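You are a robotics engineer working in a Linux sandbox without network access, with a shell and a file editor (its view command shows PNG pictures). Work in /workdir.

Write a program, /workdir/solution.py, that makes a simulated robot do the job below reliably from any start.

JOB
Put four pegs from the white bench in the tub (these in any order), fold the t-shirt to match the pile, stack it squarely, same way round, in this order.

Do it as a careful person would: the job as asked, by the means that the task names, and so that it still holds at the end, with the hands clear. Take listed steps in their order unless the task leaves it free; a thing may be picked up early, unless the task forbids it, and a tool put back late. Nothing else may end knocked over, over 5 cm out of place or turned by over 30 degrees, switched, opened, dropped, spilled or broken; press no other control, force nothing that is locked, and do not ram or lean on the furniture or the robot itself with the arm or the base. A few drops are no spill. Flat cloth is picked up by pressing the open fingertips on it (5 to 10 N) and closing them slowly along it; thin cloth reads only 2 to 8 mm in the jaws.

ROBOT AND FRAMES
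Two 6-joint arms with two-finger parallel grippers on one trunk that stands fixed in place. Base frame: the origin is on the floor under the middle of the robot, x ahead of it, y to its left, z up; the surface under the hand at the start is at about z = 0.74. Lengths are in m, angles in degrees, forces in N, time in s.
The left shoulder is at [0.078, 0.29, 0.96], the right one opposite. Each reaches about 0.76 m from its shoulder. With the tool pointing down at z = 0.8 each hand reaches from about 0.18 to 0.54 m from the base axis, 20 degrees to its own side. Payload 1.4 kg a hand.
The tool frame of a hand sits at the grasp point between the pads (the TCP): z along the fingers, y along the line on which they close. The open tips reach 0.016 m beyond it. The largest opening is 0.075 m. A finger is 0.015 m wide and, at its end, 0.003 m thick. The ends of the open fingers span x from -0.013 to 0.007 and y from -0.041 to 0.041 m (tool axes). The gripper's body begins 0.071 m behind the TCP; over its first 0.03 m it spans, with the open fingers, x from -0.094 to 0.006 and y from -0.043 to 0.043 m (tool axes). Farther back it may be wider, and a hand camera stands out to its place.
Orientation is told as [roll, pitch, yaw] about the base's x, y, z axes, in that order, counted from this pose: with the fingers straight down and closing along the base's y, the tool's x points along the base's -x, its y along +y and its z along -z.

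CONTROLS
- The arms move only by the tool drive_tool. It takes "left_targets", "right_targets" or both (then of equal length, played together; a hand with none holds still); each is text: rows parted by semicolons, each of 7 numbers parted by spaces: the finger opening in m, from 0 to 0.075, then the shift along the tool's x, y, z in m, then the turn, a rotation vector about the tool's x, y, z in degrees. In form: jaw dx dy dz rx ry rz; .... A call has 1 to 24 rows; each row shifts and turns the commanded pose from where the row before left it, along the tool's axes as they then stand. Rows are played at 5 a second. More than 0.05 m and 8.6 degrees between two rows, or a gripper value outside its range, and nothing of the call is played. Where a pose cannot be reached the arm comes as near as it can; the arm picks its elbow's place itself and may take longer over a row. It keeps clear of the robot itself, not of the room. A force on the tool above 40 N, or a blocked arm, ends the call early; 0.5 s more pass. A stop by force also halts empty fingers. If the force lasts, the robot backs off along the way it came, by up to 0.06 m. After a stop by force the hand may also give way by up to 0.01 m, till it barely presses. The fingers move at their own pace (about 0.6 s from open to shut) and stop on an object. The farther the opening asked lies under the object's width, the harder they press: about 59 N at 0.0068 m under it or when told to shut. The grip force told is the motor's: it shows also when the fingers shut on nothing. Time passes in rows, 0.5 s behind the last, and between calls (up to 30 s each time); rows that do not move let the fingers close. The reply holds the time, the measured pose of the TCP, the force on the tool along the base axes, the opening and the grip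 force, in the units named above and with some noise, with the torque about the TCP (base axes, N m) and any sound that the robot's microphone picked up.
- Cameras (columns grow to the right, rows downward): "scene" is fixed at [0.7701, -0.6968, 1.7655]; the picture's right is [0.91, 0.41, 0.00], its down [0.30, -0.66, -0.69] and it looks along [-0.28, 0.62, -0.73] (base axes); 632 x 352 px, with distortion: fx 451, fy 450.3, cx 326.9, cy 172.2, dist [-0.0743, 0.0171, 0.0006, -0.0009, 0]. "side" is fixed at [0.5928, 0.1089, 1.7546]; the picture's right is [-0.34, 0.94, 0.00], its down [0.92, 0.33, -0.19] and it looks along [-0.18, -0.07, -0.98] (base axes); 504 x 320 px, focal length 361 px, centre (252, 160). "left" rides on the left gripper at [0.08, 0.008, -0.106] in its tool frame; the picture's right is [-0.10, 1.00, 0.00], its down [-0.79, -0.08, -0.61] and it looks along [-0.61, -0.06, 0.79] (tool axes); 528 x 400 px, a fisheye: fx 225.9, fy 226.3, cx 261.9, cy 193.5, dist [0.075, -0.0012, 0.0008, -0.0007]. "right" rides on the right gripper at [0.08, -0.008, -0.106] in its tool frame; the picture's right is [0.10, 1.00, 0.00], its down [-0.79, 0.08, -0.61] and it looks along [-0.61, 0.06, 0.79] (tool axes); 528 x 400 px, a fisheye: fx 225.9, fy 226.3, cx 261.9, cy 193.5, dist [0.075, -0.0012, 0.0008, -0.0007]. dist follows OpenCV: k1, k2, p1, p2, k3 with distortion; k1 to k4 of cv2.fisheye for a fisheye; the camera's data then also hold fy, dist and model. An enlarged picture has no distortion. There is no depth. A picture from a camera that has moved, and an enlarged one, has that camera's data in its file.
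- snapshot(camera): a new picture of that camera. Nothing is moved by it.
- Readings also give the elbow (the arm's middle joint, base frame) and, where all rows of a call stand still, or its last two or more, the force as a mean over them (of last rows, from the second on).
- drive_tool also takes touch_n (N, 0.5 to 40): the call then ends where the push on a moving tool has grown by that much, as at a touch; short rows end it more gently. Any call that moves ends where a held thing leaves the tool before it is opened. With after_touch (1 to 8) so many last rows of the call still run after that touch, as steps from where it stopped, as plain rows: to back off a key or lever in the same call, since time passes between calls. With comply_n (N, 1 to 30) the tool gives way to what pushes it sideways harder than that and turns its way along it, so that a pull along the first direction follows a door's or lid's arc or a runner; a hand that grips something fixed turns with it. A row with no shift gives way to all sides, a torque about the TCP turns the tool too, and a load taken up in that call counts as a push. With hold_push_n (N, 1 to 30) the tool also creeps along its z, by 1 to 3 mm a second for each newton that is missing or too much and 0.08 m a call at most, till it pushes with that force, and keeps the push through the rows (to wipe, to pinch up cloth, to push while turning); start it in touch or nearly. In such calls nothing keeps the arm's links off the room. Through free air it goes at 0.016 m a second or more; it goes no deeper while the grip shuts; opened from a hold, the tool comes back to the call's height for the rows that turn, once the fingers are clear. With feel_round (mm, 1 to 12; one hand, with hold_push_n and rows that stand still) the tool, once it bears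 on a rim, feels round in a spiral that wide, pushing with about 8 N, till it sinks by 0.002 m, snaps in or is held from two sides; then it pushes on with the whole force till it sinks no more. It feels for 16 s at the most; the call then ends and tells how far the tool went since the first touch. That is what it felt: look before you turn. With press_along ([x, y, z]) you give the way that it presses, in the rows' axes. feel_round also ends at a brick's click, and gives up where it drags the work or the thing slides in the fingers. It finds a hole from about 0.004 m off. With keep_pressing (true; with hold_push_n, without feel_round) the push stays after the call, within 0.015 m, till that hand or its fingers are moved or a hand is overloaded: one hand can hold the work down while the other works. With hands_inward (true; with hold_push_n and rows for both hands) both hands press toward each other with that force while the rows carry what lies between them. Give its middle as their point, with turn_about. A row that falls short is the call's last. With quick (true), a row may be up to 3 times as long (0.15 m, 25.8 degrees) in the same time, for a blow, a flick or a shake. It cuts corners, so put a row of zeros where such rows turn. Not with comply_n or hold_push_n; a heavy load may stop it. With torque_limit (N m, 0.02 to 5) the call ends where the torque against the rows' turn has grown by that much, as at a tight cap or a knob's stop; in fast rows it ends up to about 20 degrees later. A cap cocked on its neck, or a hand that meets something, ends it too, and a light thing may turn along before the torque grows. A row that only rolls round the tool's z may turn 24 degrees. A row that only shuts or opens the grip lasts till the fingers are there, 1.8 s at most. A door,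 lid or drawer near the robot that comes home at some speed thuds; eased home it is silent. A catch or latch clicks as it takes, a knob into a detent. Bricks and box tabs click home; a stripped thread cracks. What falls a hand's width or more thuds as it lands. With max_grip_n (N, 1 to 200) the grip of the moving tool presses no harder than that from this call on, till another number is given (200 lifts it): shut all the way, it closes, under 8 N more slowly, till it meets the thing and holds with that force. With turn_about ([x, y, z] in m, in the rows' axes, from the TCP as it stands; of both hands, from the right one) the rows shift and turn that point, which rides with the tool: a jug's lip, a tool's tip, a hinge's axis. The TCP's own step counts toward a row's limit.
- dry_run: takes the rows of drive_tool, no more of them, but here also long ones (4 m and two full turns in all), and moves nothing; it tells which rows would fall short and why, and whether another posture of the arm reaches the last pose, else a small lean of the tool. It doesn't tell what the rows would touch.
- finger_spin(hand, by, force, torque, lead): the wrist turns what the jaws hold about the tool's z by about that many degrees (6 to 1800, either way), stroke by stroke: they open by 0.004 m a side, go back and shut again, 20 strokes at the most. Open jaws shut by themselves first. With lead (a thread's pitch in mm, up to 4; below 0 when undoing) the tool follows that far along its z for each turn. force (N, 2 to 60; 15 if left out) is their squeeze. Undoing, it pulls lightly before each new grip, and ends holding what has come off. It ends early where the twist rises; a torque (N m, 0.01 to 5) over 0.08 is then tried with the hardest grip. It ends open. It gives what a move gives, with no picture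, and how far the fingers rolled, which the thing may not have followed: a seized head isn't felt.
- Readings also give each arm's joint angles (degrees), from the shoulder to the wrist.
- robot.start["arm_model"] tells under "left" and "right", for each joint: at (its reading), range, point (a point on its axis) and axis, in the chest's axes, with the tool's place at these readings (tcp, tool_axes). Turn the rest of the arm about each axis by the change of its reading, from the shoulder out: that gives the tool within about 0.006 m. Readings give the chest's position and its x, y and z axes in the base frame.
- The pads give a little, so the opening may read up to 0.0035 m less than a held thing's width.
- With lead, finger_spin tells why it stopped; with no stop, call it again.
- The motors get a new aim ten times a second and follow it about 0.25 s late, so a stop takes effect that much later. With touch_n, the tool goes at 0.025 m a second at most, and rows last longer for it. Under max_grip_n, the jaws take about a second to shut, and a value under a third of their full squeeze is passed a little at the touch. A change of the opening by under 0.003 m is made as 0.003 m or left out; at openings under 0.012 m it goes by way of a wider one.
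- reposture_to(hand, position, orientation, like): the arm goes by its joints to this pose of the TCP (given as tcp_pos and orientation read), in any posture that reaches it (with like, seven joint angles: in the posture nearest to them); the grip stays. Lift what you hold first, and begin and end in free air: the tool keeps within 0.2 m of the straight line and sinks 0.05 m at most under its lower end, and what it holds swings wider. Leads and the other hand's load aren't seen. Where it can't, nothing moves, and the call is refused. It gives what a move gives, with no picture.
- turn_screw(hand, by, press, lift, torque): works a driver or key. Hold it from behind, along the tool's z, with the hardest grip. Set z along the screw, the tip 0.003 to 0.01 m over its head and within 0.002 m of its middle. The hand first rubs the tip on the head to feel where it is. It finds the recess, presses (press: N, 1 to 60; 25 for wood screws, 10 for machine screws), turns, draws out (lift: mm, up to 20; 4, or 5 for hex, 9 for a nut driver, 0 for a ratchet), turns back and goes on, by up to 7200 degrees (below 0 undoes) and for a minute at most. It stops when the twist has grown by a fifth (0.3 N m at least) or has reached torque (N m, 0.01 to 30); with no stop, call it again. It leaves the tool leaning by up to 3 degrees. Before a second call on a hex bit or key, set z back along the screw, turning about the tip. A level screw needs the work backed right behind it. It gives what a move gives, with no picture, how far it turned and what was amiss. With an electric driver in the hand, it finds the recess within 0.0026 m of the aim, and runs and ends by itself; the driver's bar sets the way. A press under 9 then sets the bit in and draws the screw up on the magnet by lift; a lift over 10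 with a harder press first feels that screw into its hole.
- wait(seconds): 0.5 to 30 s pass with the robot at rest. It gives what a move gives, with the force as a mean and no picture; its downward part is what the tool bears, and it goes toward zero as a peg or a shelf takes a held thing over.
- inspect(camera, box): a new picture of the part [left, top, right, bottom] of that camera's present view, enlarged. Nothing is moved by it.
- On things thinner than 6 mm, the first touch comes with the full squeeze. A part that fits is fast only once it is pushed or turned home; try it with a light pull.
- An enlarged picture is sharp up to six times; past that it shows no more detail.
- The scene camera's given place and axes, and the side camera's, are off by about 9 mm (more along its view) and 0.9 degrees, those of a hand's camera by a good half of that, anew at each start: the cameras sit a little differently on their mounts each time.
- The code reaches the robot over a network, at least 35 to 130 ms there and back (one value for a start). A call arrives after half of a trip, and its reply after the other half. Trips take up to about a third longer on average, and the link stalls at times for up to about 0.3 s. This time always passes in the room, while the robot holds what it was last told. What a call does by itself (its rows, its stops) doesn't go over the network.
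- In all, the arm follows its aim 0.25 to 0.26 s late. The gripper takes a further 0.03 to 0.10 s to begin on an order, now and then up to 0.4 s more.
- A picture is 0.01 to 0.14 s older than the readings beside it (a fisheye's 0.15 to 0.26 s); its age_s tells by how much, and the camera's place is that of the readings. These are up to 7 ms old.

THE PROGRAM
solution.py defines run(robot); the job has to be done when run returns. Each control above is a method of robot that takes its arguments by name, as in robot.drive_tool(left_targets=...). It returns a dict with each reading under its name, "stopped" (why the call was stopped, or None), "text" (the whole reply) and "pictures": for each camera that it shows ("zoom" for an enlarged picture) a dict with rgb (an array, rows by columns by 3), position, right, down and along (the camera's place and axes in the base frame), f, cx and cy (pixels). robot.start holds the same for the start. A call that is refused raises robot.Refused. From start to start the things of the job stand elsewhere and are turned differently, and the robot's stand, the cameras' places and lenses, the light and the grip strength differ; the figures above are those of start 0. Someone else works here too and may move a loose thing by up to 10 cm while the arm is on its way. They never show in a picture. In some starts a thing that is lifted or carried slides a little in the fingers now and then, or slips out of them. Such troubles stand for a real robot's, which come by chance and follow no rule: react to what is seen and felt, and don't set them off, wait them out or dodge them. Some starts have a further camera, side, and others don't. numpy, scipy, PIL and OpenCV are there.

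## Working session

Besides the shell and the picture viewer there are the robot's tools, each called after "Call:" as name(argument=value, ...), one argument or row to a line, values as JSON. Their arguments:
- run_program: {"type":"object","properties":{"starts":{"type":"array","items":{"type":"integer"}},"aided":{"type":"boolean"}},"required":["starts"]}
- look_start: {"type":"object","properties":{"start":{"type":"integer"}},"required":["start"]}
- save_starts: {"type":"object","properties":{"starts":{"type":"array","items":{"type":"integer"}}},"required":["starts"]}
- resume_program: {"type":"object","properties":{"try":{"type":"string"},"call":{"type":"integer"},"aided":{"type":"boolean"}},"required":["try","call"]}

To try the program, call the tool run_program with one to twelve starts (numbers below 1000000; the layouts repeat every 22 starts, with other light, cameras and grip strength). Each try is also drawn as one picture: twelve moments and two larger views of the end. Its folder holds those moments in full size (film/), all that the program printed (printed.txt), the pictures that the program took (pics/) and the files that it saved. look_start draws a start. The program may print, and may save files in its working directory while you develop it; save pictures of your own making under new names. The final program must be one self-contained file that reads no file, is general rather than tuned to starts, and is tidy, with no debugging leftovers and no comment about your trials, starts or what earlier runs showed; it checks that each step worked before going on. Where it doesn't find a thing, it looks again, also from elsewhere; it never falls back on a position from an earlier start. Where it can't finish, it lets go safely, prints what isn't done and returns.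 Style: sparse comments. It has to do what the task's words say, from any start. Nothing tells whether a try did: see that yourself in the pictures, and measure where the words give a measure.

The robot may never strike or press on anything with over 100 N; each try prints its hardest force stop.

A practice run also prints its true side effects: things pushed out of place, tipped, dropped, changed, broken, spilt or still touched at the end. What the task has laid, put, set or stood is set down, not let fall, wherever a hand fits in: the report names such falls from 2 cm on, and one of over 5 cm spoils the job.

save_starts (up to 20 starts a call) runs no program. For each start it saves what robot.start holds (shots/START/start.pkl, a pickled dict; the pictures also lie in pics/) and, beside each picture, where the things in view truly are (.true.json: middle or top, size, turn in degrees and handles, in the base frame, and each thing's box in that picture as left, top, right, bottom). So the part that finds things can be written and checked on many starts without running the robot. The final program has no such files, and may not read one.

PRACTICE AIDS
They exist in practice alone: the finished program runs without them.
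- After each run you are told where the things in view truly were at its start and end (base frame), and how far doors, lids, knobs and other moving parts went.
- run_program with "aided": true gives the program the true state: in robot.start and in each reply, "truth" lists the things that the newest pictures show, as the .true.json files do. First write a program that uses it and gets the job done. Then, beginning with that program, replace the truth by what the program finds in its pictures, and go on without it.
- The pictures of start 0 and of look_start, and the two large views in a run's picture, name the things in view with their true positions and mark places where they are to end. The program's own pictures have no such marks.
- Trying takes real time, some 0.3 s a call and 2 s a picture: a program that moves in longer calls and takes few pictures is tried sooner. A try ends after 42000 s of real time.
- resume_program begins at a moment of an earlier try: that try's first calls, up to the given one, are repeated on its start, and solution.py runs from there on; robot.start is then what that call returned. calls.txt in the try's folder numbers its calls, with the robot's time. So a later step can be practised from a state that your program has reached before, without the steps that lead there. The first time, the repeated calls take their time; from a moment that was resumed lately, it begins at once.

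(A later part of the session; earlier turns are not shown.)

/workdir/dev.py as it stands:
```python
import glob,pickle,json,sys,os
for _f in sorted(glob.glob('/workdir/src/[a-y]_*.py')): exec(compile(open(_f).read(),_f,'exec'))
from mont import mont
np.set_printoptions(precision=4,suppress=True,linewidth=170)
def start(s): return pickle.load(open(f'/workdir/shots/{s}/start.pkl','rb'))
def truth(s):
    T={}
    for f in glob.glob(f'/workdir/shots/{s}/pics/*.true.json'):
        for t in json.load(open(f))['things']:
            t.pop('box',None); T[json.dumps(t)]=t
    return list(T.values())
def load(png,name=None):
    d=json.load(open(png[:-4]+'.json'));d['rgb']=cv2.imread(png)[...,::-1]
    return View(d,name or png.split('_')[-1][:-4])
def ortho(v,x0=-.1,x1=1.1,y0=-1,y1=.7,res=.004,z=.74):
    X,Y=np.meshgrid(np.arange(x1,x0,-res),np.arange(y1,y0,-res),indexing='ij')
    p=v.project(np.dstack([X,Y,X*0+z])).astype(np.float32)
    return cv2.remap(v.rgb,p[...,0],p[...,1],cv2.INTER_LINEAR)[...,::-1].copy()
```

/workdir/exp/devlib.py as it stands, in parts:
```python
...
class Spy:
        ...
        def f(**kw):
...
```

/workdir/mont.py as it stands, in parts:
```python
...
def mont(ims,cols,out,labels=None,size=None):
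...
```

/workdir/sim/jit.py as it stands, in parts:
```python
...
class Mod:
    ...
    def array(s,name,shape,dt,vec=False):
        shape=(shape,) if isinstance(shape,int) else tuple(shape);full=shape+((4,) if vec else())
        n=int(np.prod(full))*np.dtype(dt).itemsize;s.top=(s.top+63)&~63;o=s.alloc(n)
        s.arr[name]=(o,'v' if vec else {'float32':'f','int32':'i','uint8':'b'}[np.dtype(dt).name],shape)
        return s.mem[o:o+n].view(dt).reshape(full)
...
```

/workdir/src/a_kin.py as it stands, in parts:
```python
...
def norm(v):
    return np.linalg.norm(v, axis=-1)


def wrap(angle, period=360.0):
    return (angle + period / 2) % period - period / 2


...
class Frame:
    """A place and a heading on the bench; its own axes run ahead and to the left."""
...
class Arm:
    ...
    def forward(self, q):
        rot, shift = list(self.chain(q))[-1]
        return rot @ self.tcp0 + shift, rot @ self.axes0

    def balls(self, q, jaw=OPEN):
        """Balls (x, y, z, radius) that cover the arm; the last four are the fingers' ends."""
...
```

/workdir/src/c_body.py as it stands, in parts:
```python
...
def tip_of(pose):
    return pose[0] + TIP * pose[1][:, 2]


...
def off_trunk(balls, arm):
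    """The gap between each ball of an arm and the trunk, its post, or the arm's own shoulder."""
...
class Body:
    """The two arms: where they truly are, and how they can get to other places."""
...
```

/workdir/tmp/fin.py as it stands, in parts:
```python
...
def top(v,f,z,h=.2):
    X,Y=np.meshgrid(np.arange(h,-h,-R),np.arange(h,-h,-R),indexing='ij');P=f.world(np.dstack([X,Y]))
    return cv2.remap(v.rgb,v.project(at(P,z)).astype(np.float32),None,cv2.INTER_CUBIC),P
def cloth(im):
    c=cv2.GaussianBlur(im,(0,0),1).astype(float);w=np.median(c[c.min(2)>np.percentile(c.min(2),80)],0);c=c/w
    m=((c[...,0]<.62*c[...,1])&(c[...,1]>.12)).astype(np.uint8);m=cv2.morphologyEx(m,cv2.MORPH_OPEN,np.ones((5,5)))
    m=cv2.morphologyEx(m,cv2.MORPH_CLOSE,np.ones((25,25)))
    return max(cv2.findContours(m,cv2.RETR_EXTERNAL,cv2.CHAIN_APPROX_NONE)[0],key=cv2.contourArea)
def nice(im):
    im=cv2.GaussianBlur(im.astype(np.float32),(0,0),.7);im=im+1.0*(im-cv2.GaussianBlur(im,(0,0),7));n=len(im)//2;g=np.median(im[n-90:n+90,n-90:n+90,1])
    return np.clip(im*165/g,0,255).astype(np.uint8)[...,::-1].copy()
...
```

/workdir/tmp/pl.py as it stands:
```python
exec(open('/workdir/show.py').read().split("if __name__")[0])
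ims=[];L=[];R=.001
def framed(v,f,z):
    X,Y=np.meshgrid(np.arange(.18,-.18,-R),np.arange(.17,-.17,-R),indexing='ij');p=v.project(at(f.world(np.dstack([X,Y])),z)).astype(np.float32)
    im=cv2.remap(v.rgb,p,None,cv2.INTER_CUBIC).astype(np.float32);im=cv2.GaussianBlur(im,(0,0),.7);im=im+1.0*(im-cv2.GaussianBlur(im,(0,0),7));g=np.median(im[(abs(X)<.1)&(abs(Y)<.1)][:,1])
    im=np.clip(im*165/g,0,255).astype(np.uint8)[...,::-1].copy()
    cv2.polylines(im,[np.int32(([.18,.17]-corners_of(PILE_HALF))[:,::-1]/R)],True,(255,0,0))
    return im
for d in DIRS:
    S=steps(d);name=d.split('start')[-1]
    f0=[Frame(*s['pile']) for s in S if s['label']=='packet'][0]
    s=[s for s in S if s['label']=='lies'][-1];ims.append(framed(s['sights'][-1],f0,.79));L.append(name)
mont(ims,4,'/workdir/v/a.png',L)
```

View /workdir/v/a.png

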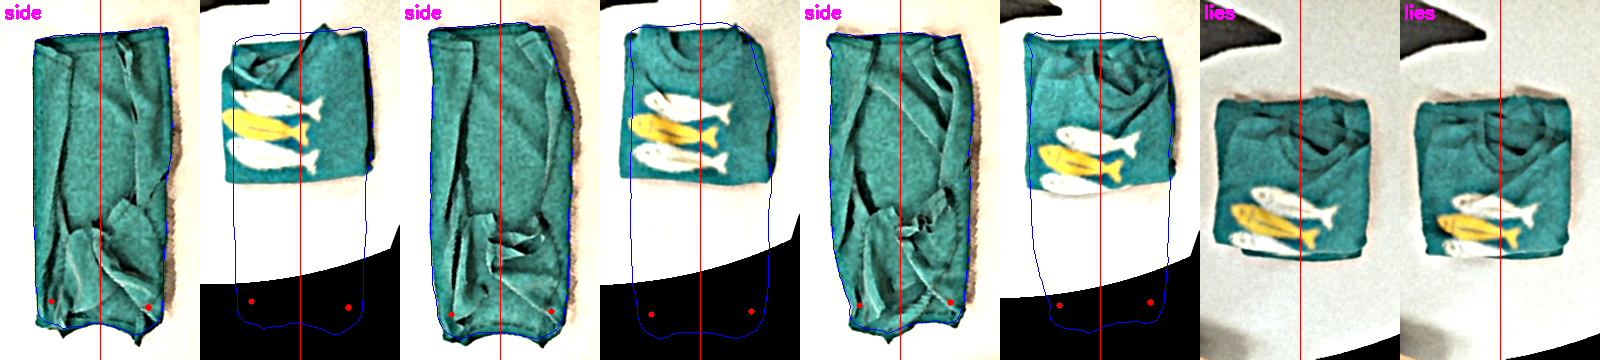

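```bash
cd /workdir; grep -E "strip \[|packet \[|easiest" runs/043_start505/log.txt | cut -c1-170 | head -12; sed -n 88,112p runs/043_start503/log.txt | cut -c1-900; sed -n 290,420p solution.py
```

```text
[148 196s 1200] easiest [1.3503]
[154 207s 1356] strip [0.404 0.014] 90.0 [0.221 0.1  ] 0.0117 0.9727
[154 207s 1356] easiest [2.3182, 11.7489]
[165 239s 1808] packet [0.398 0.124] 93.0 [0.112 0.114] 0.0083 0.9582 [[array([-0.029,  0.048]), -14.5092]]
[291 461s 4741] easiest [1.3008]
[298 473s 4855] strip [0.404 0.014] 88.0 [0.231 0.103] 0.0071 0.9601
[298 473s 4855] easiest [2.3223, 10.6035]
[310 498s 5009] packet [0.404 0.129] 86.0 [0.119 0.116] 0.0067 0.9486 [[array([-0.042,  0.035]), -8.1004]]
[556 917s 8759] easiest [1.444]
[563 929s 8844] strip [ 0.399 -0.001] 87.0 [0.219 0.103] 0.0119 0.9551
[563 929s 8844] easiest [2.4461, 3.0775]
[575 952s 8992] packet [0.403 0.101] 89.0 [0.112 0.114] 0.0028 0.9738 [[array([-0.076,  0.03 ]), -15.5762]]
[161 246s 1669] choice hem [[0.5832, 0.163], [0.583, -0.1498]] 1.9289
[162 251s 1715] pinched [[0.5892, 0.1656, 0.7405], [0.5911, -0.1501, 0.7421]] [0.0025, 0.0031] [6.3, 5.7]
[163 254s 1764] stretch 0.3167 0.3148
[164 255s 1788] stretch 0.3767 0.3437
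[171 264s 1931] seen [['tub', array([0.479, 0.382]), -180], ['pile', array([ 0.471, -0.52 ]), 6]] 0.7766
[171 264s 1931] STEP Shirt.work loose
[171 264s 1931] choice side [[0.307, -0.0919], [0.6757, -0.0779]] 3.9998
[172 270s 1978] pinched [[0.2845, -0.103, 0.7423], [0.6862, -0.0817, 0.7445]] [0.0, 0.0025] [11.4, 5.0]
[172 270s 1978] FAIL the fingers did not get hold of the cloth
[179 278s 2095] seen [['tub', array([0.481, 0.38 ]), -180], ['pile', array([ 0.471, -0.518]), 7]] 0.7781
[179 278s 2095] STEP Shirt.work loose
[179 278s 2095] choice side [[0.331, -0.081], [0.6674, -0.0638]] 4.135
[180 282s 2106]   > stopped in row 13 (left hand): the force on the tool passed its limit at 44 N (the readings are from after the stop) (hand on the robot's body); the commanded pose is now the measured one
[180 282s 2106] cut [['right', array([ 16.607,  75.635,  41.009,  21.51 ,  73.094, -15.851]), array([-0.711,  0.087,  0.26 ,  0.324,  0.926, -1.181]), 20, [[25.0, -21.6, 63.1, 77.4, 70.3, 72.6], [23.4, -5.1, 58.5, 68.6, 70.7, 56.1], [21.9, 10.3, 54.2, 60.3, 71.1, 40.5], [20.4, 25.1, 50.1, 52.4, 71.4, 25.6], [19.0, 39.5, 46.1, 44.7, 71.8, 11.2], [17.6, 53.5, 42.2, 37.2, 72.1, -2.9], [16.8, 62.6, 39.7, 32.3, 72.3, -12.0], [16.4, 66.1, 38.7, 30.5, 72.4, -15.5], [16.5, 69.5, 40.8, 26.1, 72.7, -15.8], [16.6, 74.4, 39.8, 23.3, 73.1, -16.0], [16.6, 75.9, 40.1, 21.6, 73.1, -16.0], [16.6, 77.5, 40.1, 20.1, 73.1, -16.0], [16.6, 77.5, 40.1, 20.1, 73.1, -16.0], [16.6, 77.5, 40.1, 20.1, 73.1, -16.0], [16.6, 77.5, 40.1, 20.1, 73.1, -16.0], [17.1, 76.6, 42.0, 19.1, 73.3, -15.7], [17.5, 75.8, 43.7, 18.1, 73.6, -15.4], [18.0, 75.0, 45.3, 17.2, 73.9, -15.1], [18.4, 74.2, 46.9, 16.3, 74.1, -14.8], [18.9, 7
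[180 282s 2106] pinched [[0.2856, -0.1077, 0.8001], [0.6808, -0.0839, 0.7493]] [0.0501, 0.0496] [0.6, 0.4]
[180 282s 2106] FAIL the fingers did not get hold of the cloth
[186 287s 2148] seen [['tub', array([0.48 , 0.382]), 0], ['pile', array([ 0.473, -0.52 ]), 7]] 0.8162
[186 287s 2148] STEP Shirt.work loose
[186 287s 2148] choice side [[0.3367, -0.0764], [0.6636, -0.062]] 4.0988
[187 293s 2205] pinched [[0.3434, -0.0995, 0.7458], [0.6731, -0.0664, 0.7438]] [0.0034, 0.0031] [6.7, 8.3]
[188 296s 2274] stretch 0.3313 0.3409
[189 297s 2300] stretch 0.3913 0.3758
[190 298s 2318] stretch 0.4213 0.3881
[197 307s 2485] seen [['tub', array([0.48, 0.38]), 0], ['pile', array([ 0.471, -0.52 ]), 6]] 0.8216
[197 307s 2485] STEP Shirt.work loose
    return 0.6 * (np.log1p(np.exp(np.clip(excess, -12, 12))) + np.maximum(excess - 12, 0))


def off_box(balls, frame, half, low, high):
    """The gap between each ball and an upright box."""
    x, y, z, radius = np.moveaxis(balls, -1, 0)
    (c, s), dx, dy = frame.axes[0], x - frame.origin[0], y - frame.origin[1]
    off = np.array([abs(c * dx + s * dy) - half[0], abs(c * dy - s * dx) - half[1], np.maximum(low - z, z - high)])
    return np.sqrt((np.maximum(off, 0) ** 2).sum(0)) + np.minimum(off.max(0), 0) - radius


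def off_trunk(balls, arm):
    """The gap between each ball of an arm and the trunk, its post, or the arm's own shoulder."""
    middle, numbers = Frame((0, 0), 0), np.arange(balls.shape[-2])
    shoulder = off_box(balls, Frame(arm.base, 0), (0.05, 0.06), TRUNK_HEIGHTS[1], 1.0)
    # The camera is kept out from under the trunk too, as it would pass through it on the way there.
    low = np.where(np.isin(numbers, CAMERA_BALLS), BENCH, TRUNK_HEIGHTS[0])
    return np.min([off_box(balls, middle, TRUNK_HALF, low, TRUNK_HEIGHTS[1]),
                   off_box(balls, middle, (0.04, 0.04), 0.9, 2.0),
                   np.where(numbers > 9, shoulder, 1)], 0)


class Room:
    """What the arms have to keep clear of: the bench, the wall on the left, and upright boxes."""

    def __init__(self):
        self.wall, self.boxes = 0.47, {}

    def clearance(self, balls):
        _, y, z, radius = np.moveaxis(balls, -1, 0)
        pressed_in = np.maximum(BENCH - (z - radius)[..., -2:].min(-1, keepdims=True), 0)
        return np.min([z + pressed_in - BENCH - radius, self.wall - y - radius,
                       *(off_box(balls, *box) for box in self.boxes.values())], 0)


class Body:
    """The two arms: where they truly are, and how they can get to other places."""

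    def __init__(self, robot):
        self.robot = robot
        self.now = robot.start
        self.room = Room()
        chest = np.array(self.now["chest position"], float)
        self.arm, self.model = ({h: Arm(self.now["arm_model"][h], chest) for h in HANDS} for _ in range(2))
        self.order = {h: self.reading(h) for h in HANDS}
        self.row = {h: Row(*self.pose(h), OPEN) for h in HANDS}
        self.aim = {h: self.joints(h) for h in HANDS}
        self.picked_at = dict(self.row)
        self.unsure, self.caution, self.urge = set(), 0.0, 0.0

    def reading(self, hand):
        angles = self.now[hand + "_orientation"]
        return (np.array(self.now[hand + "_tcp_pos"], float),
                Rotation.from_euler("xyz", angles, degrees=True).as_matrix() @ DOWNWARD)

    def joints(self, hand):
        return self.model[hand].solve(*self.reading(hand))[0]

    def pose(self, hand):
        return self.arm[hand].forward(self.joints(hand))

    def tip(self, hand):
        return tip_of(self.pose(hand))

    def width(self, hand):
        return self.now[hand + "_gripper_width"]

    def force(self, hand):
        return np.array(self.now[hand + "_contact_force"], float)

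    def call(self, control, **arguments):
        try:
            self.now = {**self.now, **getattr(self.robot, control)(**arguments)}
        except self.robot.Refused as refusal:
            raise Failure("the robot refused a call (%s)" % refusal) from refusal

    def gaps(self, joints, jaws):
        """For each arm named, the room that its balls leave to the other arm, the trunk and the things around."""
        balls = {h: self.arm[h].balls(joints[h] if h in joints else PARK, jaws[h]) for h in HANDS}
        return {h: (apart(balls[h], balls[OTHER[h]]) - self.caution, off_trunk(balls[h], self.arm[h]) - self.caution,
                    self.room.clearance(balls[h])) for h in joints}

    def slack(self, hands, tips, angles, jaw):
        """How far these poses are from every limit; one unit is a degree or 2 mm."""
        axes = tool_axes(angles)
        solved = {h: self.arm[h].solve(tips[:, i] - TIP * axes[..., i, :, 2], axes[..., i, :, :])
                  for i, h in enumerate(hands)}
        parts = [room - 3 for _, room in solved.values()]
        joints = {h: q for h, (q, _) in solved.items()}
        for other, trunk, around in self.gaps(joints, dict.fromkeys(HANDS, jaw)).values():
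            parts += [(other[..., :-4] - 0.016) * 500, (trunk - 0.002) * 500, (around[..., :-4] - 0.005) * 500]
        return np.concatenate(parts, -1)

    def first_guesses(self, hand, stations, flips):
        """Wished and trial angles of one hand, for each way round that it may be turned."""
        arm, tips = self.arm[hand], np.array([s.tip for s in stations])
        out, leans = arm.bearing(tips), np.arange(5.0, 110, 5)[:, None]
        for flip in flips:
            yaw = np.array([s.yaw for s in stations], float)
            off = wrap((yaw - out).mean() + flip)
            yaw += off - (yaw - out).mean()
            if abs(off) < 125 or len(flips) == 1:
                start = out + np.clip(yaw - out, -100, 100)
                trial = np.dstack([start + 0 * leans, leans[..., None] * way(out - start)])
                axes = tool_axes(trial)
                room = arm.solve(tips - TIP * axes[..., 2], axes)[1].min(-1)
                slants = [Frame((0, 0), angle).local(s.slant) for angle, s in zip(yaw, stations)]
                yield np.c_[yaw, slants], trial[np.minimum(room, 7).argmax(0), np.arange(len(yaw))]

    def plan(self, paths, jaw=0.05, flips=(0, 180)):
        """Poses through the stations of each hand, the other being parked; None if there are none."""
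        hands = list(paths)
        tips, firm, tie = (np.stack([[s[k] for s in paths[h]] for h in hands], 1).astype(float) for k in (0, 2, 3))
        if max(norm(tips[:, i, :2] - self.arm[h].base).max() for i, h in enumerate(hands)) > 0.76:
            return None
        guesses = list(itertools.product(*(self.first_guesses(h, paths[h], flips) for h in hands)))
        count, size = len(tips), 3 * len(hands)
        wish, x = np.array(guesses).transpose(2, 0, 3, 1, 4).reshape(2, -1, count * size)
        steps = tie.reshape(-1, 1)[size:] * (np.eye(count * size)[size:] - np.eye(count * size)[:-size])
        spring = np.diag(firm.ravel() ** 2) + steps.T @ steps
        nudges = np.vstack([np.zeros(size), 0.1 * np.eye(size)]).reshape(-1, 1, 1, len(hands), 3)
        best, lowest = None, np.full(len(x), np.inf)
        for stride in np.geomspace(22, 1.5, 20):
            slack = self.slack(hands, tips, x.reshape(-1, count, len(hands), 3) + nudges, jaw)
            strain = strain_of(slack, max(stride / 4, 1))
            pull = (x - wish) @ spring
            cost = (pull * (x - wish)).sum(1) + (strain_of(slack[0], 1) ** 2).sum((1, 2))
            for k in np.flatnonzero(slack[0].min((1, 2)) > -0.5):
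                if best is None or cost[k] < best[0]:
                    best = cost[k], x[k].copy()
            slope = (strain[1:] - strain[0]).transpose(1, 2, 0, 3) / 0.1
```

```bash
cd /workdir; export OPENBLAS_NUM_THREADS=1; cat > tmp/rej.py <<'EOF'
exec(open('/workdir/tmp/fin.py').read().split('for d in DIRS')[0])
ims=[];L=[]
def own(v,f,z,yaw0,h=.3):
    im,P=top(v,f,z,h);c=cloth(im)[:,0];pts=P[c[:,1],c[:,0]]
    (cx,cy),(w,h),ang=cv2.minAreaRect(np.float32(pts*1000));return Frame((cx/1000,cy/1000),yaw0+wrap(ang-yaw0,90))
for d in DIRS:
    F=sorted(glob.glob(d+'/pics/*_right.json'));J=[json.load(open(f)) for f in F];park=np.array(J[-1]['position'])
    o=[(f,j) for f,j in zip(F,J) if np.linalg.norm(j['position']-park)>.03 and j['position'][2]>1.14 and int(f.split('/')[-1][:3])>100]
    K=[i for i,(f,j) in enumerate(o) if j['position'][1]>-.2]
    for k,k2 in zip(K,K[1:]):
        n=int(o[k][0].split('/')[-1][:3])
        c=[f for f in sorted(glob.glob(d+'/pics/*_side.png')) if int(f.split('/')[-1][:3])<n]
        v=load(c[-2]);f=own(v,Frame((.46,-.03),0),.748,90);im=top(v,f,.748,.27)[0]
        ims.append(cv2.resize(nice(im)[:,50:-50],(260,320)));L.append(d[-3:])
        v=load(o[k][0][:-4]+'png');g=own(v,Frame(v.pos[:2]+[.03,.04],0),.75,90,.26);ip=top(v,g,.752)[0];cp=cloth(ip);e=np.r_[cp[:,0].min(0),cp[:,0].max(0)];print(d[-3:],e[2:]-e[:2],k2-k-2)
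        ip=nice(ip);cv2.line(ip,(200,0),(200,400),(0,0,255));ims.append(ip[40:-40,70:-70]);L.append('')
        for f_,j in o[k+1:k2-1]:
            v=load(f_[:-4]+'png');ims.append(nice(top(v,Frame((.458,-.58),-17),.79)[0])[40:-40,70:-70]);L.append('lies')
mont(ims,6,'/workdir/v/a.png',L)
EOF
(echo "DIRS=['runs/042_start%d'%s for s in range(412,424) if s!=421]"; cat tmp/rej.py) | python3 -
```

```text
414 [260 230] 0
415 [234 221] 0
417 [235 238] 0
418 [207 213] 6
422 [221 216] 0
423 [218 234] 0
```

View /workdir/v/a.png

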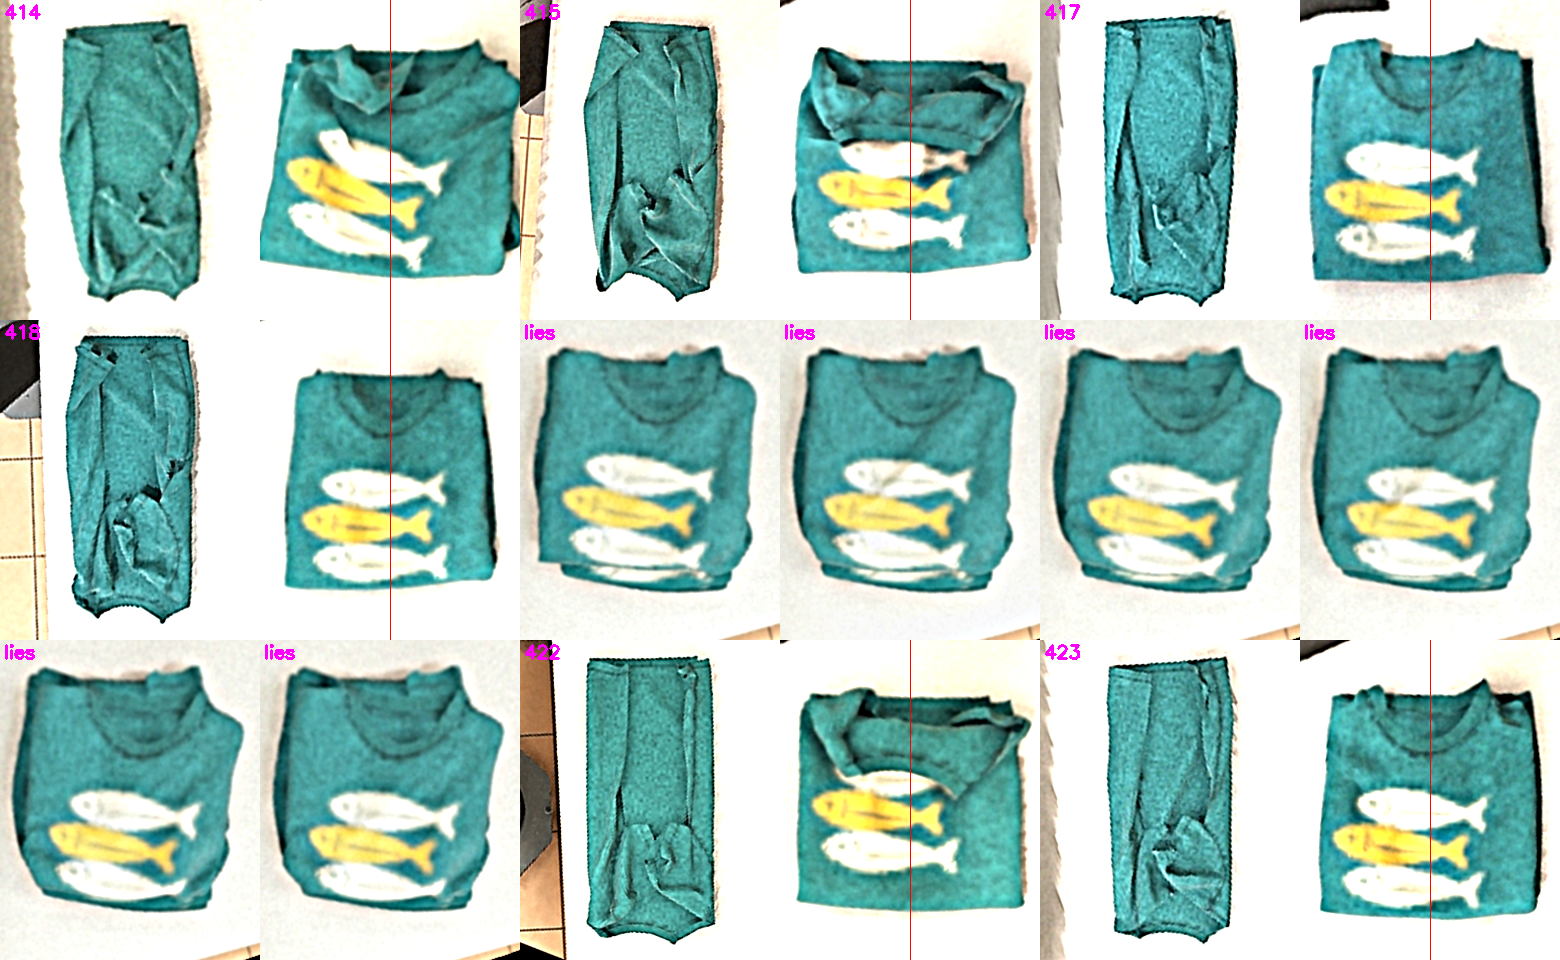

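```bash
cd /workdir; export OPENBLAS_NUM_THREADS=1; sed -n 101p runs/043_start503/log.txt | cut -c1-2500; grep -n '"cut"' -B14 -A8 src/c_body.py | cut -c1-170; grep -n "def balls" -A26 src/a_kin.py; grep -n "^TRUNK\|^CAMERA_BALLS\|^HAND_BALLS" -A1 src/*.py; grep -h "stopped in row" runs/04[03]_*/log.txt | cut -c1-200; grep -H "packet \[" runs/043_*/log.txt | cut -c15-200
```

```text
[180 282s 2106] cut [['right', array([ 16.607,  75.635,  41.009,  21.51 ,  73.094, -15.851]), array([-0.711,  0.087,  0.26 ,  0.324,  0.926, -1.181]), 20, [[25.0, -21.6, 63.1, 77.4, 70.3, 72.6], [23.4, -5.1, 58.5, 68.6, 70.7, 56.1], [21.9, 10.3, 54.2, 60.3, 71.1, 40.5], [20.4, 25.1, 50.1, 52.4, 71.4, 25.6], [19.0, 39.5, 46.1, 44.7, 71.8, 11.2], [17.6, 53.5, 42.2, 37.2, 72.1, -2.9], [16.8, 62.6, 39.7, 32.3, 72.3, -12.0], [16.4, 66.1, 38.7, 30.5, 72.4, -15.5], [16.5, 69.5, 40.8, 26.1, 72.7, -15.8], [16.6, 74.4, 39.8, 23.3, 73.1, -16.0], [16.6, 75.9, 40.1, 21.6, 73.1, -16.0], [16.6, 77.5, 40.1, 20.1, 73.1, -16.0], [16.6, 77.5, 40.1, 20.1, 73.1, -16.0], [16.6, 77.5, 40.1, 20.1, 73.1, -16.0], [16.6, 77.5, 40.1, 20.1, 73.1, -16.0], [17.1, 76.6, 42.0, 19.1, 73.3, -15.7], [17.5, 75.8, 43.7, 18.1, 73.6, -15.4], [18.0, 75.0, 45.3, 17.2, 73.9, -15.1], [18.4, 74.2, 46.9, 16.3, 74.1, -14.8], [18.9, 73.5, 48.3, 15.5, 74.4, -14.5]]], ['left', array([ 62.096,  30.195, 110.368,   8.08 ,  97.737,  16.742]), array([ 0.701,  0.562, -0.604, -2.83 ,  0.116, -2.612]), 20, [[29.5, -26.0, 70.5, 75.5, 73.1, 75.8], [35.1, -16.7, 77.7, 63.5, 78.0, 64.6], [40.3, -7.9, 84.6, 52.2, 82.7, 54.0], [45.4, 0.5, 91.1, 41.5, 87.1, 43.8], [50.2, 8.7, 97.4, 31.1, 91.4, 34.0], [55.0, 16.7, 103.6, 20.8, 95.7, 24.4], [58.1, 21.8, 107.6, 14.2, 98.4, 18.2], [59.3, 23.8, 109.2, 11.7, 99.4, 15.8], [59.4, 29.3, 111.4, 5.0, 99.7, 15.9], [59.4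, 35.7, 112.1, -1.1, 99.9, 16.1], [59.4, 37.9, 112.5, -3.6, 99.9, 16.1], [59.5, 40.2, 112.7, -6.0, 99.9, 16.1], [59.5, 40.2, 112.7, -6.0, 99.9, 16.1], [59.5, 40.2, 112.7, -6.0, 99.9, 16.1], [59.5, 40.2, 112.7, -6.0, 99.9, 16.1], [58.8, 39.9, 113.1, -6.3, 99.6, 15.6], [58.1, 39.7, 113.6, -6.7, 99.2, 15.1], [57.4, 39.5, 114.0, -7.0, 98.9, 14.6], [56.8, 39.3, 114.4, -7.3, 98.5, 14.1], [56.1, 39.2, 114.8, -7.6, 98.2, 13.6]]]]
205-                    self.picked_at[hand] = row
206-                order[hand], last[hand] = (pos, axes), row
207-                text.append(" ".join("%.5f" % v for v in (row.jaw, *shift, *spin)))
208-            aim[hand] = aims[-1]
209-            _S[hand] = aims  #DEV
210-            options[hand + "_targets"] = "; ".join(text)
211-        self.call("drive_tool", **options)
212-        self.order, self.row, self.aim = order, last, aim
213-        short = "out of reach" in self.now["text"]
214-        if short:
215-            self.unsure |= set(rows)
216-        if "would meet" in self.now["text"] or "near the" in (self.now["stopped"] or ""):
217-            self.caution = min(self.caution + 0.003, 0.009)
218-        if self.now["stopped"] or short:
219:            log("cut", [(h, self.joints(h), self.arm[h].bias, len(_S[h]), _S[h].round(1).tolist()) for h in rows])  #DEV
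220-            for hand in rows:
221-                self.stand(hand, self.reading(hand))
222-            return False
223-        return True
224-
225-    def stand(self, hand, pose):
226-        self.order[hand], self.aim[hand] = pose, self.model[hand].solve(*pose)[0]
227-        shut = self.now[hand + "_grasp_force"] > 10 and self.width(hand) < 0.025
137:    def balls(self, q, jaw=OPEN):
138-        """Balls (x, y, z, radius) that cover the arm; the last four are the fingers' ends."""
139-        links = list(self.chain(q))
140-        finger = FINGER_BALLS + [0, jaw / 2, 0, 0]
141-        hand = np.vstack([HAND_BALLS, np.stack([finger, finger * [1, -1, 1, 1]], 1).reshape(-1, 4)])
142-        parts = {**self.flesh, 5: np.c_[self.tcp0 + hand[:, :3] @ self.axes0.T, hand[:, 3]]}
143-        centres = np.concatenate([part[:, :3] @ np.swapaxes(links[i][0], -1, -2) + links[i][1][..., None, :]
144-                                  for i, part in parts.items()], -2)
145-        radii = np.concatenate([part[:, 3:] for part in parts.values()])
146-        return np.concatenate([centres, radii + 0 * centres[..., :1]], -1)
147-
148-    def solve(self, pos, axes):
149-        """Joint readings for a pose, and the room (degrees) that each joint has left."""
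150-        wrist = pos - axes @ self.offset
151-        flat = wrist[..., :2] - self.base
152-        radius = norm(flat) + 1e-9
153-        c, s = flat[..., 0] / radius, flat[..., 1] / radius
154-        x, z = ((c * v[..., 0] + s * v[..., 1], c * v[..., 1] - s * v[..., 0], v[..., 2])
155-                for v in (axes[..., 0], axes[..., 2]))
156-        pitch, side = np.arctan2(z[0], -z[2]), np.arcsin(np.clip(z[1], -1, 1))
157-        cp, sp = np.sin(pitch), np.cos(pitch)
158-        roll = np.arctan2(x[0] * z[1] * cp + x[1] * (z[2] * sp - z[0] * cp) - x[2] * z[1] * sp,
159-                          x[0] * sp + x[2] * cp)
160-        upper, fore, last = self.links
161-        r, h = radius - last * cp - self.shoulder[0], wrist[..., 2] + last * sp - self.shoulder[1]
162-        cos_bend = (r * r + h * h - upper ** 2 - fore ** 2) / (2 * upper * fore)
163-        bend = np.arccos(np.clip(cos_bend, -1, np.cos(np.radians(STRAIGHT - 2))))
src/a_kin.py:24:HAND_BALLS = np.array([[-0.044, 0, -0.168, 0.036], [-0.048, 0, -0.11, 0.043],
src/a_kin.py-25-                       [0.038, 0, -0.11, 0.012], [0.092, 0, -0.118, 0.02]])
src/a_kin.py:26:CAMERA_BALLS = (13, 14)
src/a_kin.py-27-FINGER_BALLS = np.array([[-0.078, 0.013, -0.063, 0.021], [-0.014, 0.013, -0.064, 0.021],
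--
src/c_body.py:11:TRUNK_HALF = np.array([0.167, 0.42])
src/c_body.py:12:TRUNK_HEIGHTS = (0.82, 0.86)
src/c_body.py-13-
[134 185s 482]   > stopped in row 3 (right hand): the held thing left the tool; the commanded pose is now the measured one
[134 185s 482] FAIL a movement was stopped (stopped in row 3 (right hand): the held thing left the tool; the commanded pose is now the measured one)
[116 169s 373]   > stopped in row 7 (right hand): the held thing left the tool; the commanded pose is now the measured one
[116 169s 373] FAIL a movement was stopped (stopped in row 7 (right hand): the held thing left the tool; the commanded pose is now the measured one)
[180 282s 2106]   > stopped in row 13 (left hand): the force on the tool passed its limit at 44 N (the readings are from after the stop) (hand on the robot's body); the commanded pose is now the measu
[110 158s 330]   > stopped in row 6 (right hand): the held thing left the tool; the commanded pose is now the measured one
[110 158s 330] FAIL a movement was stopped (stopped in row 6 (right hand): the held thing left the tool; the commanded pose is now the measured one)
502/log.txt:[238 356s 2763] packet [0.393 0.099] 90.0 [0.118 0.111] 0.004 0.96 [[array([-0.037,  0.025]), -4.9268]]
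503/log.txt:[226 362s 3209] packet [0.405 0.079] 93.0 [0.119 0.11 ] 0.0033 0.9721 [[array([-0.039,  0.007]), -4.0269]]
504/log.txt:[204 329s 3150] packet [0.4   0.068] 93.0 [0.12  0.111] 0.0098 0.9633 [[array([-0.039,  0.018]), -0.3771]]
505/log.txt:[165 239s 1808] packet [0.398 0.124] 93.0 [0.112 0.114] 0.0083 0.9582 [[array([-0.029,  0.048]), -14.5092]]
505/log.txt:[310 498s 5009] packet [0.404 0.129] 86.0 [0.119 0.116] 0.0067 0.9486 [[array([-0.042,  0.035]), -8.1004]]
505/log.txt:[575 952s 8992] packet [0.403 0.101] 89.0 [0.112 0.114] 0.0028 0.9738 [[array([-0.076,  0.03 ]), -15.5762]]
506/log.txt:[204 318s 2629] packet [0.412 0.073] 90.0 [0.121 0.113] 0.004 0.9677 [[array([-0.037,  0.022]), -2.335]]
507/log.txt:[353 612s 6030] packet [0.404 0.074] 93.0 [0.108 0.108] 0.0024 0.9748 [[array([-0.031,  0.023]), -6.4276]]
508/log.txt:[160 254s 2279] packet [0.406 0.09 ] 93.0 [0.12  0.108] 0.0067 0.9639 [[array([-0.035,  0.01 ]), -2.5684]]
510/log.txt:[183 279s 2139] packet [0.401 0.057] 92.0 [0.102 0.108] 0.0026 0.9821 [[array([-0.029,  0.011]), -2.0164]]
511/log.txt:[171 257s 1907] packet [0.407 0.057] 87.0 [0.11 0.11] 0.0029 0.9825 [[array([-0.017,  0.025]), -4.3705]]
516/log.txt:[188 293s 2995] packet [0.412 0.07 ] 91.0 [0.112 0.11 ] 0.0028 0.9778 [[array([-0.028,  0.004]), -4.6635]]
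517/log.txt:[229 375s 3970] packet [0.403 0.078] 94.0 [0.119 0.109] 0.0098 0.9525 [[array([-0.031,  0.011]), -2.0565]]
521/log.txt:[217 320s 2832] packet [0.417 0.071] 90.0 [0.114 0.111] 0.0075 0.9673 [[array([-0.031,  0.022]), -2.9405]]
```

```bash
cd /workdir; export OPENBLAS_NUM_THREADS=1; (echo "DIRS=['runs/043_start%d'%s for s in (502,503,504,506,507,508,510,511,516,517,521)]"; cat tmp/pl.py) | python3 -
```

```text
(no output)
```

View /workdir/v/a.png

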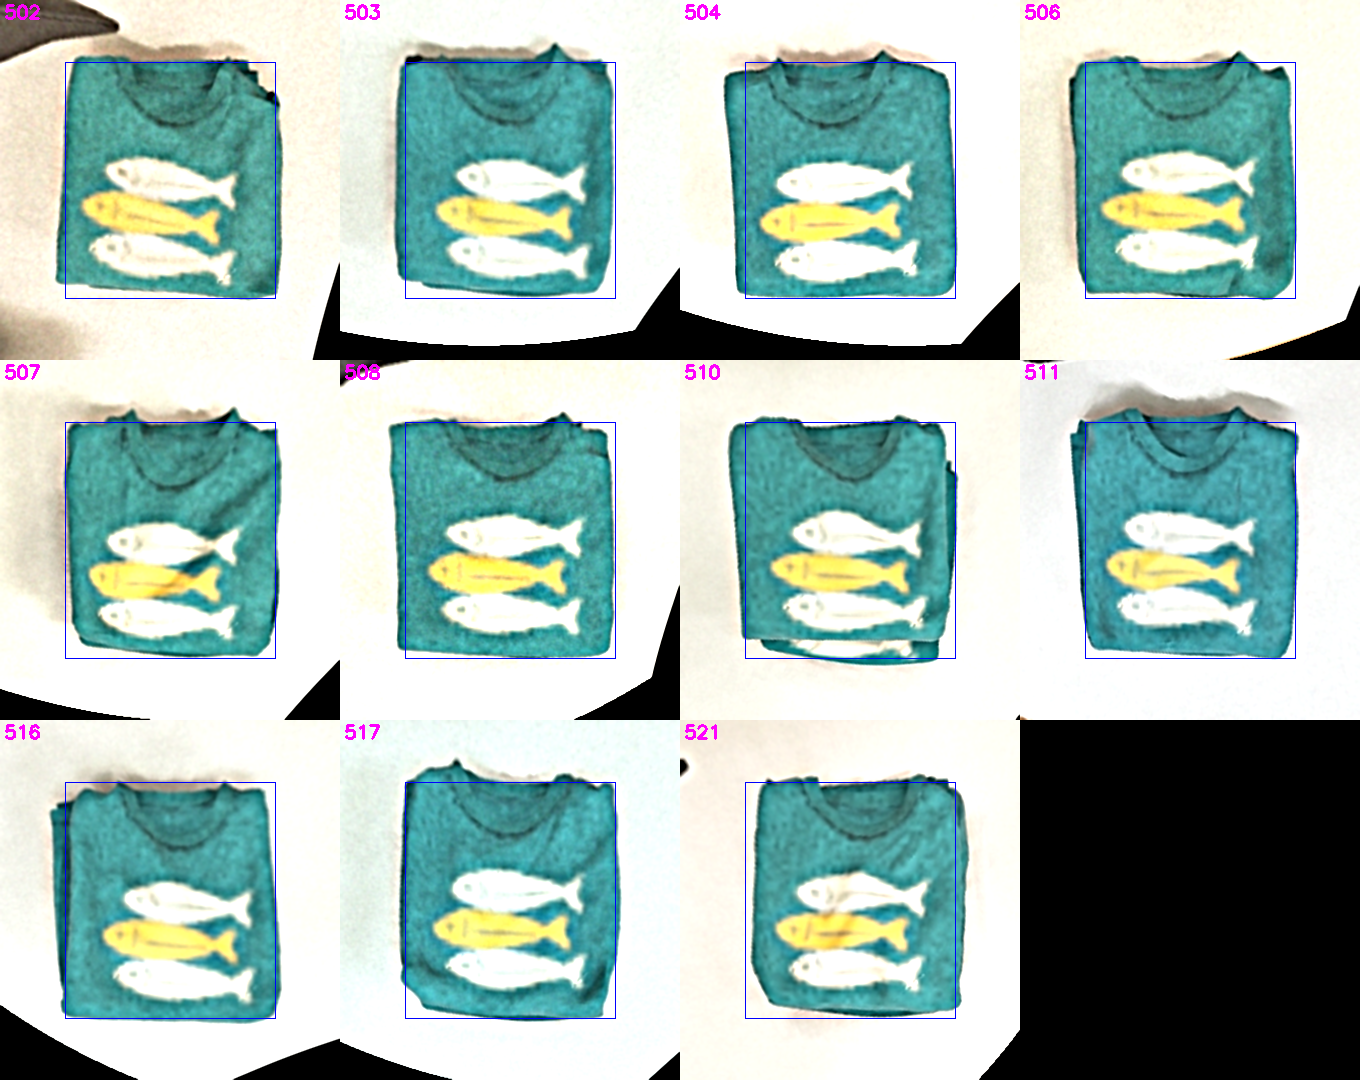

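```bash
cd /workdir; export OPENBLAS_NUM_THREADS=1; cat > tmp/cut.py <<'EOF'
exec(open('/workdir/dev.py').read())
import re
log=draw=lambda *a:0;_S={};V={}
d='runs/043_start503'
class R: start=dict(pickle.load(open(d+'/rec.pkl','rb'))[0],pictures={})
b=Body(R)
l=[l for l in open(d+'/log.txt') if '] cut ' in l][0].split('] cut ')[1]
C=eval(l,{'array':np.array})
h,q,bias,n,aims=C[1];A=b.arm[h];A.bias=bias
np.set_printoptions(precision=3,suppress=True,linewidth=200)
for name,qq in [('stop',q)]+[(i,np.array(a)) for i,a in enumerate(aims)][5:]:
    B=A.balls(qq,.05);g=off_trunk(B,A);k=np.argsort(g)[:2]
    print(name,'tip',tip_of(A.forward(qq)),[(int(i),round(g[i],3),B[i]) for i in k])
pos,axes=A.forward(q);print(pos,axes)
B=A.balls(q,.05);print(B[11:])
EOF
python3 - < tmp/cut.py; grep -h "robot's body" runs/0[2-4]*/log.txt | cut -c1-120 | wc -l;  grep -H "robot's body" runs/0[2-4]*/log.txt | cut -c1-140 | tail -30; sed -n 20,34p src/a_kin.py
```

```text
stop tip [ 0.286 -0.108  0.8  ] [(14, np.float64(-0.005), array([0.182, 0.004, 0.857, 0.02 ])), (13, np.float64(0.042), array([ 0.216, -0.031,  0.882,  0.012]))]
5 tip [ 0.333 -0.096  0.922] [(14, np.float64(0.09), array([0.209, 0.001, 0.961, 0.02 ])), (4, np.float64(0.09), array([0.141, 0.182, 1.24 , 0.084]))]
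6 tip [ 0.32 -0.1   0.87] [(14, np.float64(0.046), array([0.205, 0.005, 0.914, 0.02 ])), (4, np.float64(0.074), array([0.148, 0.155, 1.225, 0.084]))]
7 tip [ 0.314 -0.1    0.85 ] [(14, np.float64(0.03), array([0.202, 0.009, 0.896, 0.02 ])), (4, np.float64(0.068), array([0.149, 0.145, 1.218, 0.084]))]
8 tip [ 0.314 -0.1    0.808] [(14, np.float64(0.015), array([0.202, 0.008, 0.856, 0.02 ])), (13, np.float64(0.061), array([ 0.237, -0.025,  0.884,  0.012]))]
9 tip [ 0.315 -0.1    0.766] [(14, np.float64(0.016), array([0.203, 0.006, 0.817, 0.02 ])), (13, np.float64(0.058), array([ 0.237, -0.027,  0.843,  0.012]))]
10 tip [ 0.315 -0.099  0.752] [(14, np.float64(0.015), array([0.202, 0.007, 0.803, 0.02 ])), (13, np.float64(0.058), array([ 0.237, -0.026,  0.829,  0.012]))]
11 tip [ 0.314 -0.099  0.738] [(14, np.float64(0.015), array([0.202, 0.007, 0.789, 0.02 ])), (13, np.float64(0.058), array([ 0.237, -0.026,  0.815,  0.012]))]
12 tip [ 0.314 -0.099  0.738] [(14, np.float64(0.015), array([0.202, 0.007, 0.789, 0.02 ])), (13, np.float64(0.058), array([ 0.237, -0.026,  0.815,  0.012]))]
13 tip [ 0.314 -0.099  0.738] [(14, np.float64(0.015), array([0.202, 0.007, 0.789, 0.02 ])), (13, np.float64(0.058), array([ 0.237, -0.026,  0.815,  0.012]))]
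14 tip [ 0.314 -0.099  0.738] [(14, np.float64(0.015), array([0.202, 0.007, 0.789, 0.02 ])), (13, np.float64(0.058), array([ 0.237, -0.026,  0.815,  0.012]))]
15 tip [ 0.318 -0.096  0.738] [(14, np.float64(0.018), array([0.205, 0.01 , 0.789, 0.02 ])), (13, np.float64(0.061), array([ 0.24 , -0.023,  0.816,  0.012]))]
16 tip [ 0.321 -0.092  0.738] [(14, np.float64(0.022), array([0.209, 0.014, 0.789, 0.02 ])), (13, np.float64(0.065), array([ 0.244, -0.019,  0.815,  0.012]))]
17 tip [ 0.325 -0.089  0.738] [(14, np.float64(0.025), array([0.212, 0.017, 0.789, 0.02 ])), (13, np.float64(0.068), array([ 0.247, -0.016,  0.816,  0.012]))]
18 tip [ 0.328 -0.085  0.739] [(14, np.float64(0.028), array([0.215, 0.02 , 0.789, 0.02 ])), (13, np.float64(0.071), array([ 0.25 , -0.012,  0.816,  0.012]))]
19 tip [ 0.331 -0.081  0.738] [(14, np.float64(0.031), array([0.218, 0.024, 0.789, 0.02 ])), (13, np.float64(0.074), array([ 0.253, -0.009,  0.815,  0.012]))]
[ 0.28  -0.101  0.813] [[-0.573  0.728  0.376]
 [ 0.586  0.685 -0.433]
 [-0.573 -0.028 -0.819]]
[[ 0.242 -0.054  0.976  0.036]
 [ 0.266 -0.081  0.931  0.043]
 [ 0.216 -0.031  0.882  0.012]
 [ 0.182  0.004  0.857  0.02 ]
 [ 0.328 -0.093  0.908  0.021]
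 [ 0.273 -0.145  0.911  0.021]
 [ 0.291 -0.055  0.873  0.021]
 [ 0.236 -0.107  0.875  0.021]
 [ 0.297 -0.074  0.839  0.014]
 [ 0.253 -0.115  0.841  0.014]
 [ 0.302 -0.087  0.81   0.011]
 [ 0.264 -0.122  0.812  0.011]]
61
runs/026_start123/log.txt:[132 166s 811]   > right hand out of reach, approached as far as the arm can: row 12 (row 12: the arm would meet t
runs/026_start123/log.txt:[133 168s 819]   > right hand out of reach, approached as far as the arm can: row 6 (row 6: the arm would meet the
runs/026_start123/log.txt:[140 176s 851]   > right hand out of reach, approached as far as the arm can: row 10 (row 10: the arm would meet t
runs/026_start123/log.txt:[148 185s 887]   > right hand out of reach, approached as far as the arm can: row 10 (row 10: the arm would meet t
runs/026_start123/log.txt:[156 194s 924]   > right hand out of reach, approached as far as the arm can: row 10 (row 10: the arm would meet t
runs/026_start123/log.txt:[164 203s 965]   > right hand out of reach, approached as far as the arm can: row 10 (row 10: the arm would meet t
runs/026_start123/log.txt:[172 212s 1007]   > right hand out of reach, approached as far as the arm can: row 10 (row 10: the arm would meet 
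runs/026_start123/log.txt:[180 221s 1048]   > right hand out of reach, approached as far as the arm can: row 10 (row 10: the arm would meet 
runs/026_start123/log.txt:[188 230s 1088]   > right hand out of reach, approached as far as the arm can: row 10 (row 10: the arm would meet 
runs/026_start123/log.txt:[196 239s 1127]   > right hand out of reach, approached as far as the arm can: row 10 (row 10: the arm would meet 
runs/026_start123/log.txt:[204 248s 1166]   > right hand out of reach, approached as far as the arm can: row 10 (row 10: the arm would meet 
runs/027_start224/log.txt:[176 281s 3274]   > left hand out of reach, approached as far as the arm can: row 2 (row 2: the arm would meet the
runs/027_start225/log.txt:[199 303s 4352]   > left hand out of reach, approached as far as the arm can: row 2 (row 2: the arm would meet the
runs/027_start229/log.txt:[280 444s 7377]   > left hand out of reach, approached as far as the arm can: row 16 (row 16: the arm would meet t
runs/028_start35/log.txt:[41 46s 75]   > left hand out of reach, approached as far as the arm can: row 9 (row 9: the arm would meet the robo
runs/029_start299/log.txt:[86 101s 168]   > left hand out of reach, approached as far as the arm can: row 15 (row 15: the arm would meet the
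runs/029_start307/log.txt:[269 443s 6157]   > left hand out of reach, approached as far as the arm can: row 16 (row 16: the arm would meet t
runs/029_start318/log.txt:[104 132s 243]   > left hand out of reach, approached as far as the arm can: row 9 (row 9: the arm would meet the 
runs/038_start299/log.txt:[99 129s 144]   > left hand out of reach, approached as far as the arm can: row 4 (row 4: the arm would meet the r
runs/038_start299/log.txt:[100 131s 145]   > left hand out of reach, approached as far as the arm can: row 5 (row 5: the arm would meet the 
runs/038_start35/log.txt:[50 61s 69]   > left hand out of reach, approached as far as the arm can: row 9 (row 9: the arm would meet the robo
runs/039_start299/log.txt:[62 83s 103]   > left hand out of reach, approached as far as the arm can: row 7 (row 7: the arm would meet the ro
runs/039_start299/log.txt:[63 85s 105]   > left hand out of reach, approached as far as the arm can: row 5 (row 5: the arm would meet the ro
runs/039_start299/log.txt:[93 128s 151]   > left hand out of reach, approached as far as the arm can: row 13 (row 13: the arm would meet the
runs/039_start299/log.txt:[94 130s 152]   > left hand out of reach, approached as far as the arm can: row 5 (row 5: the arm would meet the r
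runs/039_start35/log.txt:[41 48s 64]   > left hand out of reach, approached as far as the arm can: row 9 (row 9: the arm would meet the robo
runs/040_start409/log.txt:[92 118s 152]   > left hand out of reach, approached as far as the arm can: row 5 (row 5: the arm would meet the r
runs/043_start503/log.txt:[180 282s 2106]   > stopped in row 13 (left hand): the force on the tool passed its limit at 44 N (the readings ar
runs/043_start505/log.txt:[129 172s 800]   > left hand out of reach, approached as far as the arm can: row 16 (row 16: the arm would meet th
runs/043_start505/log.txt:[130 173s 842]   > left hand out of reach, approached as far as the arm can: row 2 (row 2: the arm would meet the 
TIP = 0.016
JOINTS = [0, 1, 3, 4, 5, 6]
STRAIGHT = 12.0
STIFFNESS = np.array([75.0, 75, 75, 14, 14, 14])
HAND_BALLS = np.array([[-0.044, 0, -0.168, 0.036], [-0.048, 0, -0.11, 0.043],
                       [0.038, 0, -0.11, 0.012], [0.092, 0, -0.118, 0.02]])
CAMERA_BALLS = (13, 14)
FINGER_BALLS = np.array([[-0.078, 0.013, -0.063, 0.021], [-0.014, 0.013, -0.064, 0.021],
                         [-0.009, 0.005, -0.026, 0.014], [-0.003, 0.001, 0.005, 0.011]])


class Failure(Exception):
    """A step could not be done."""
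```

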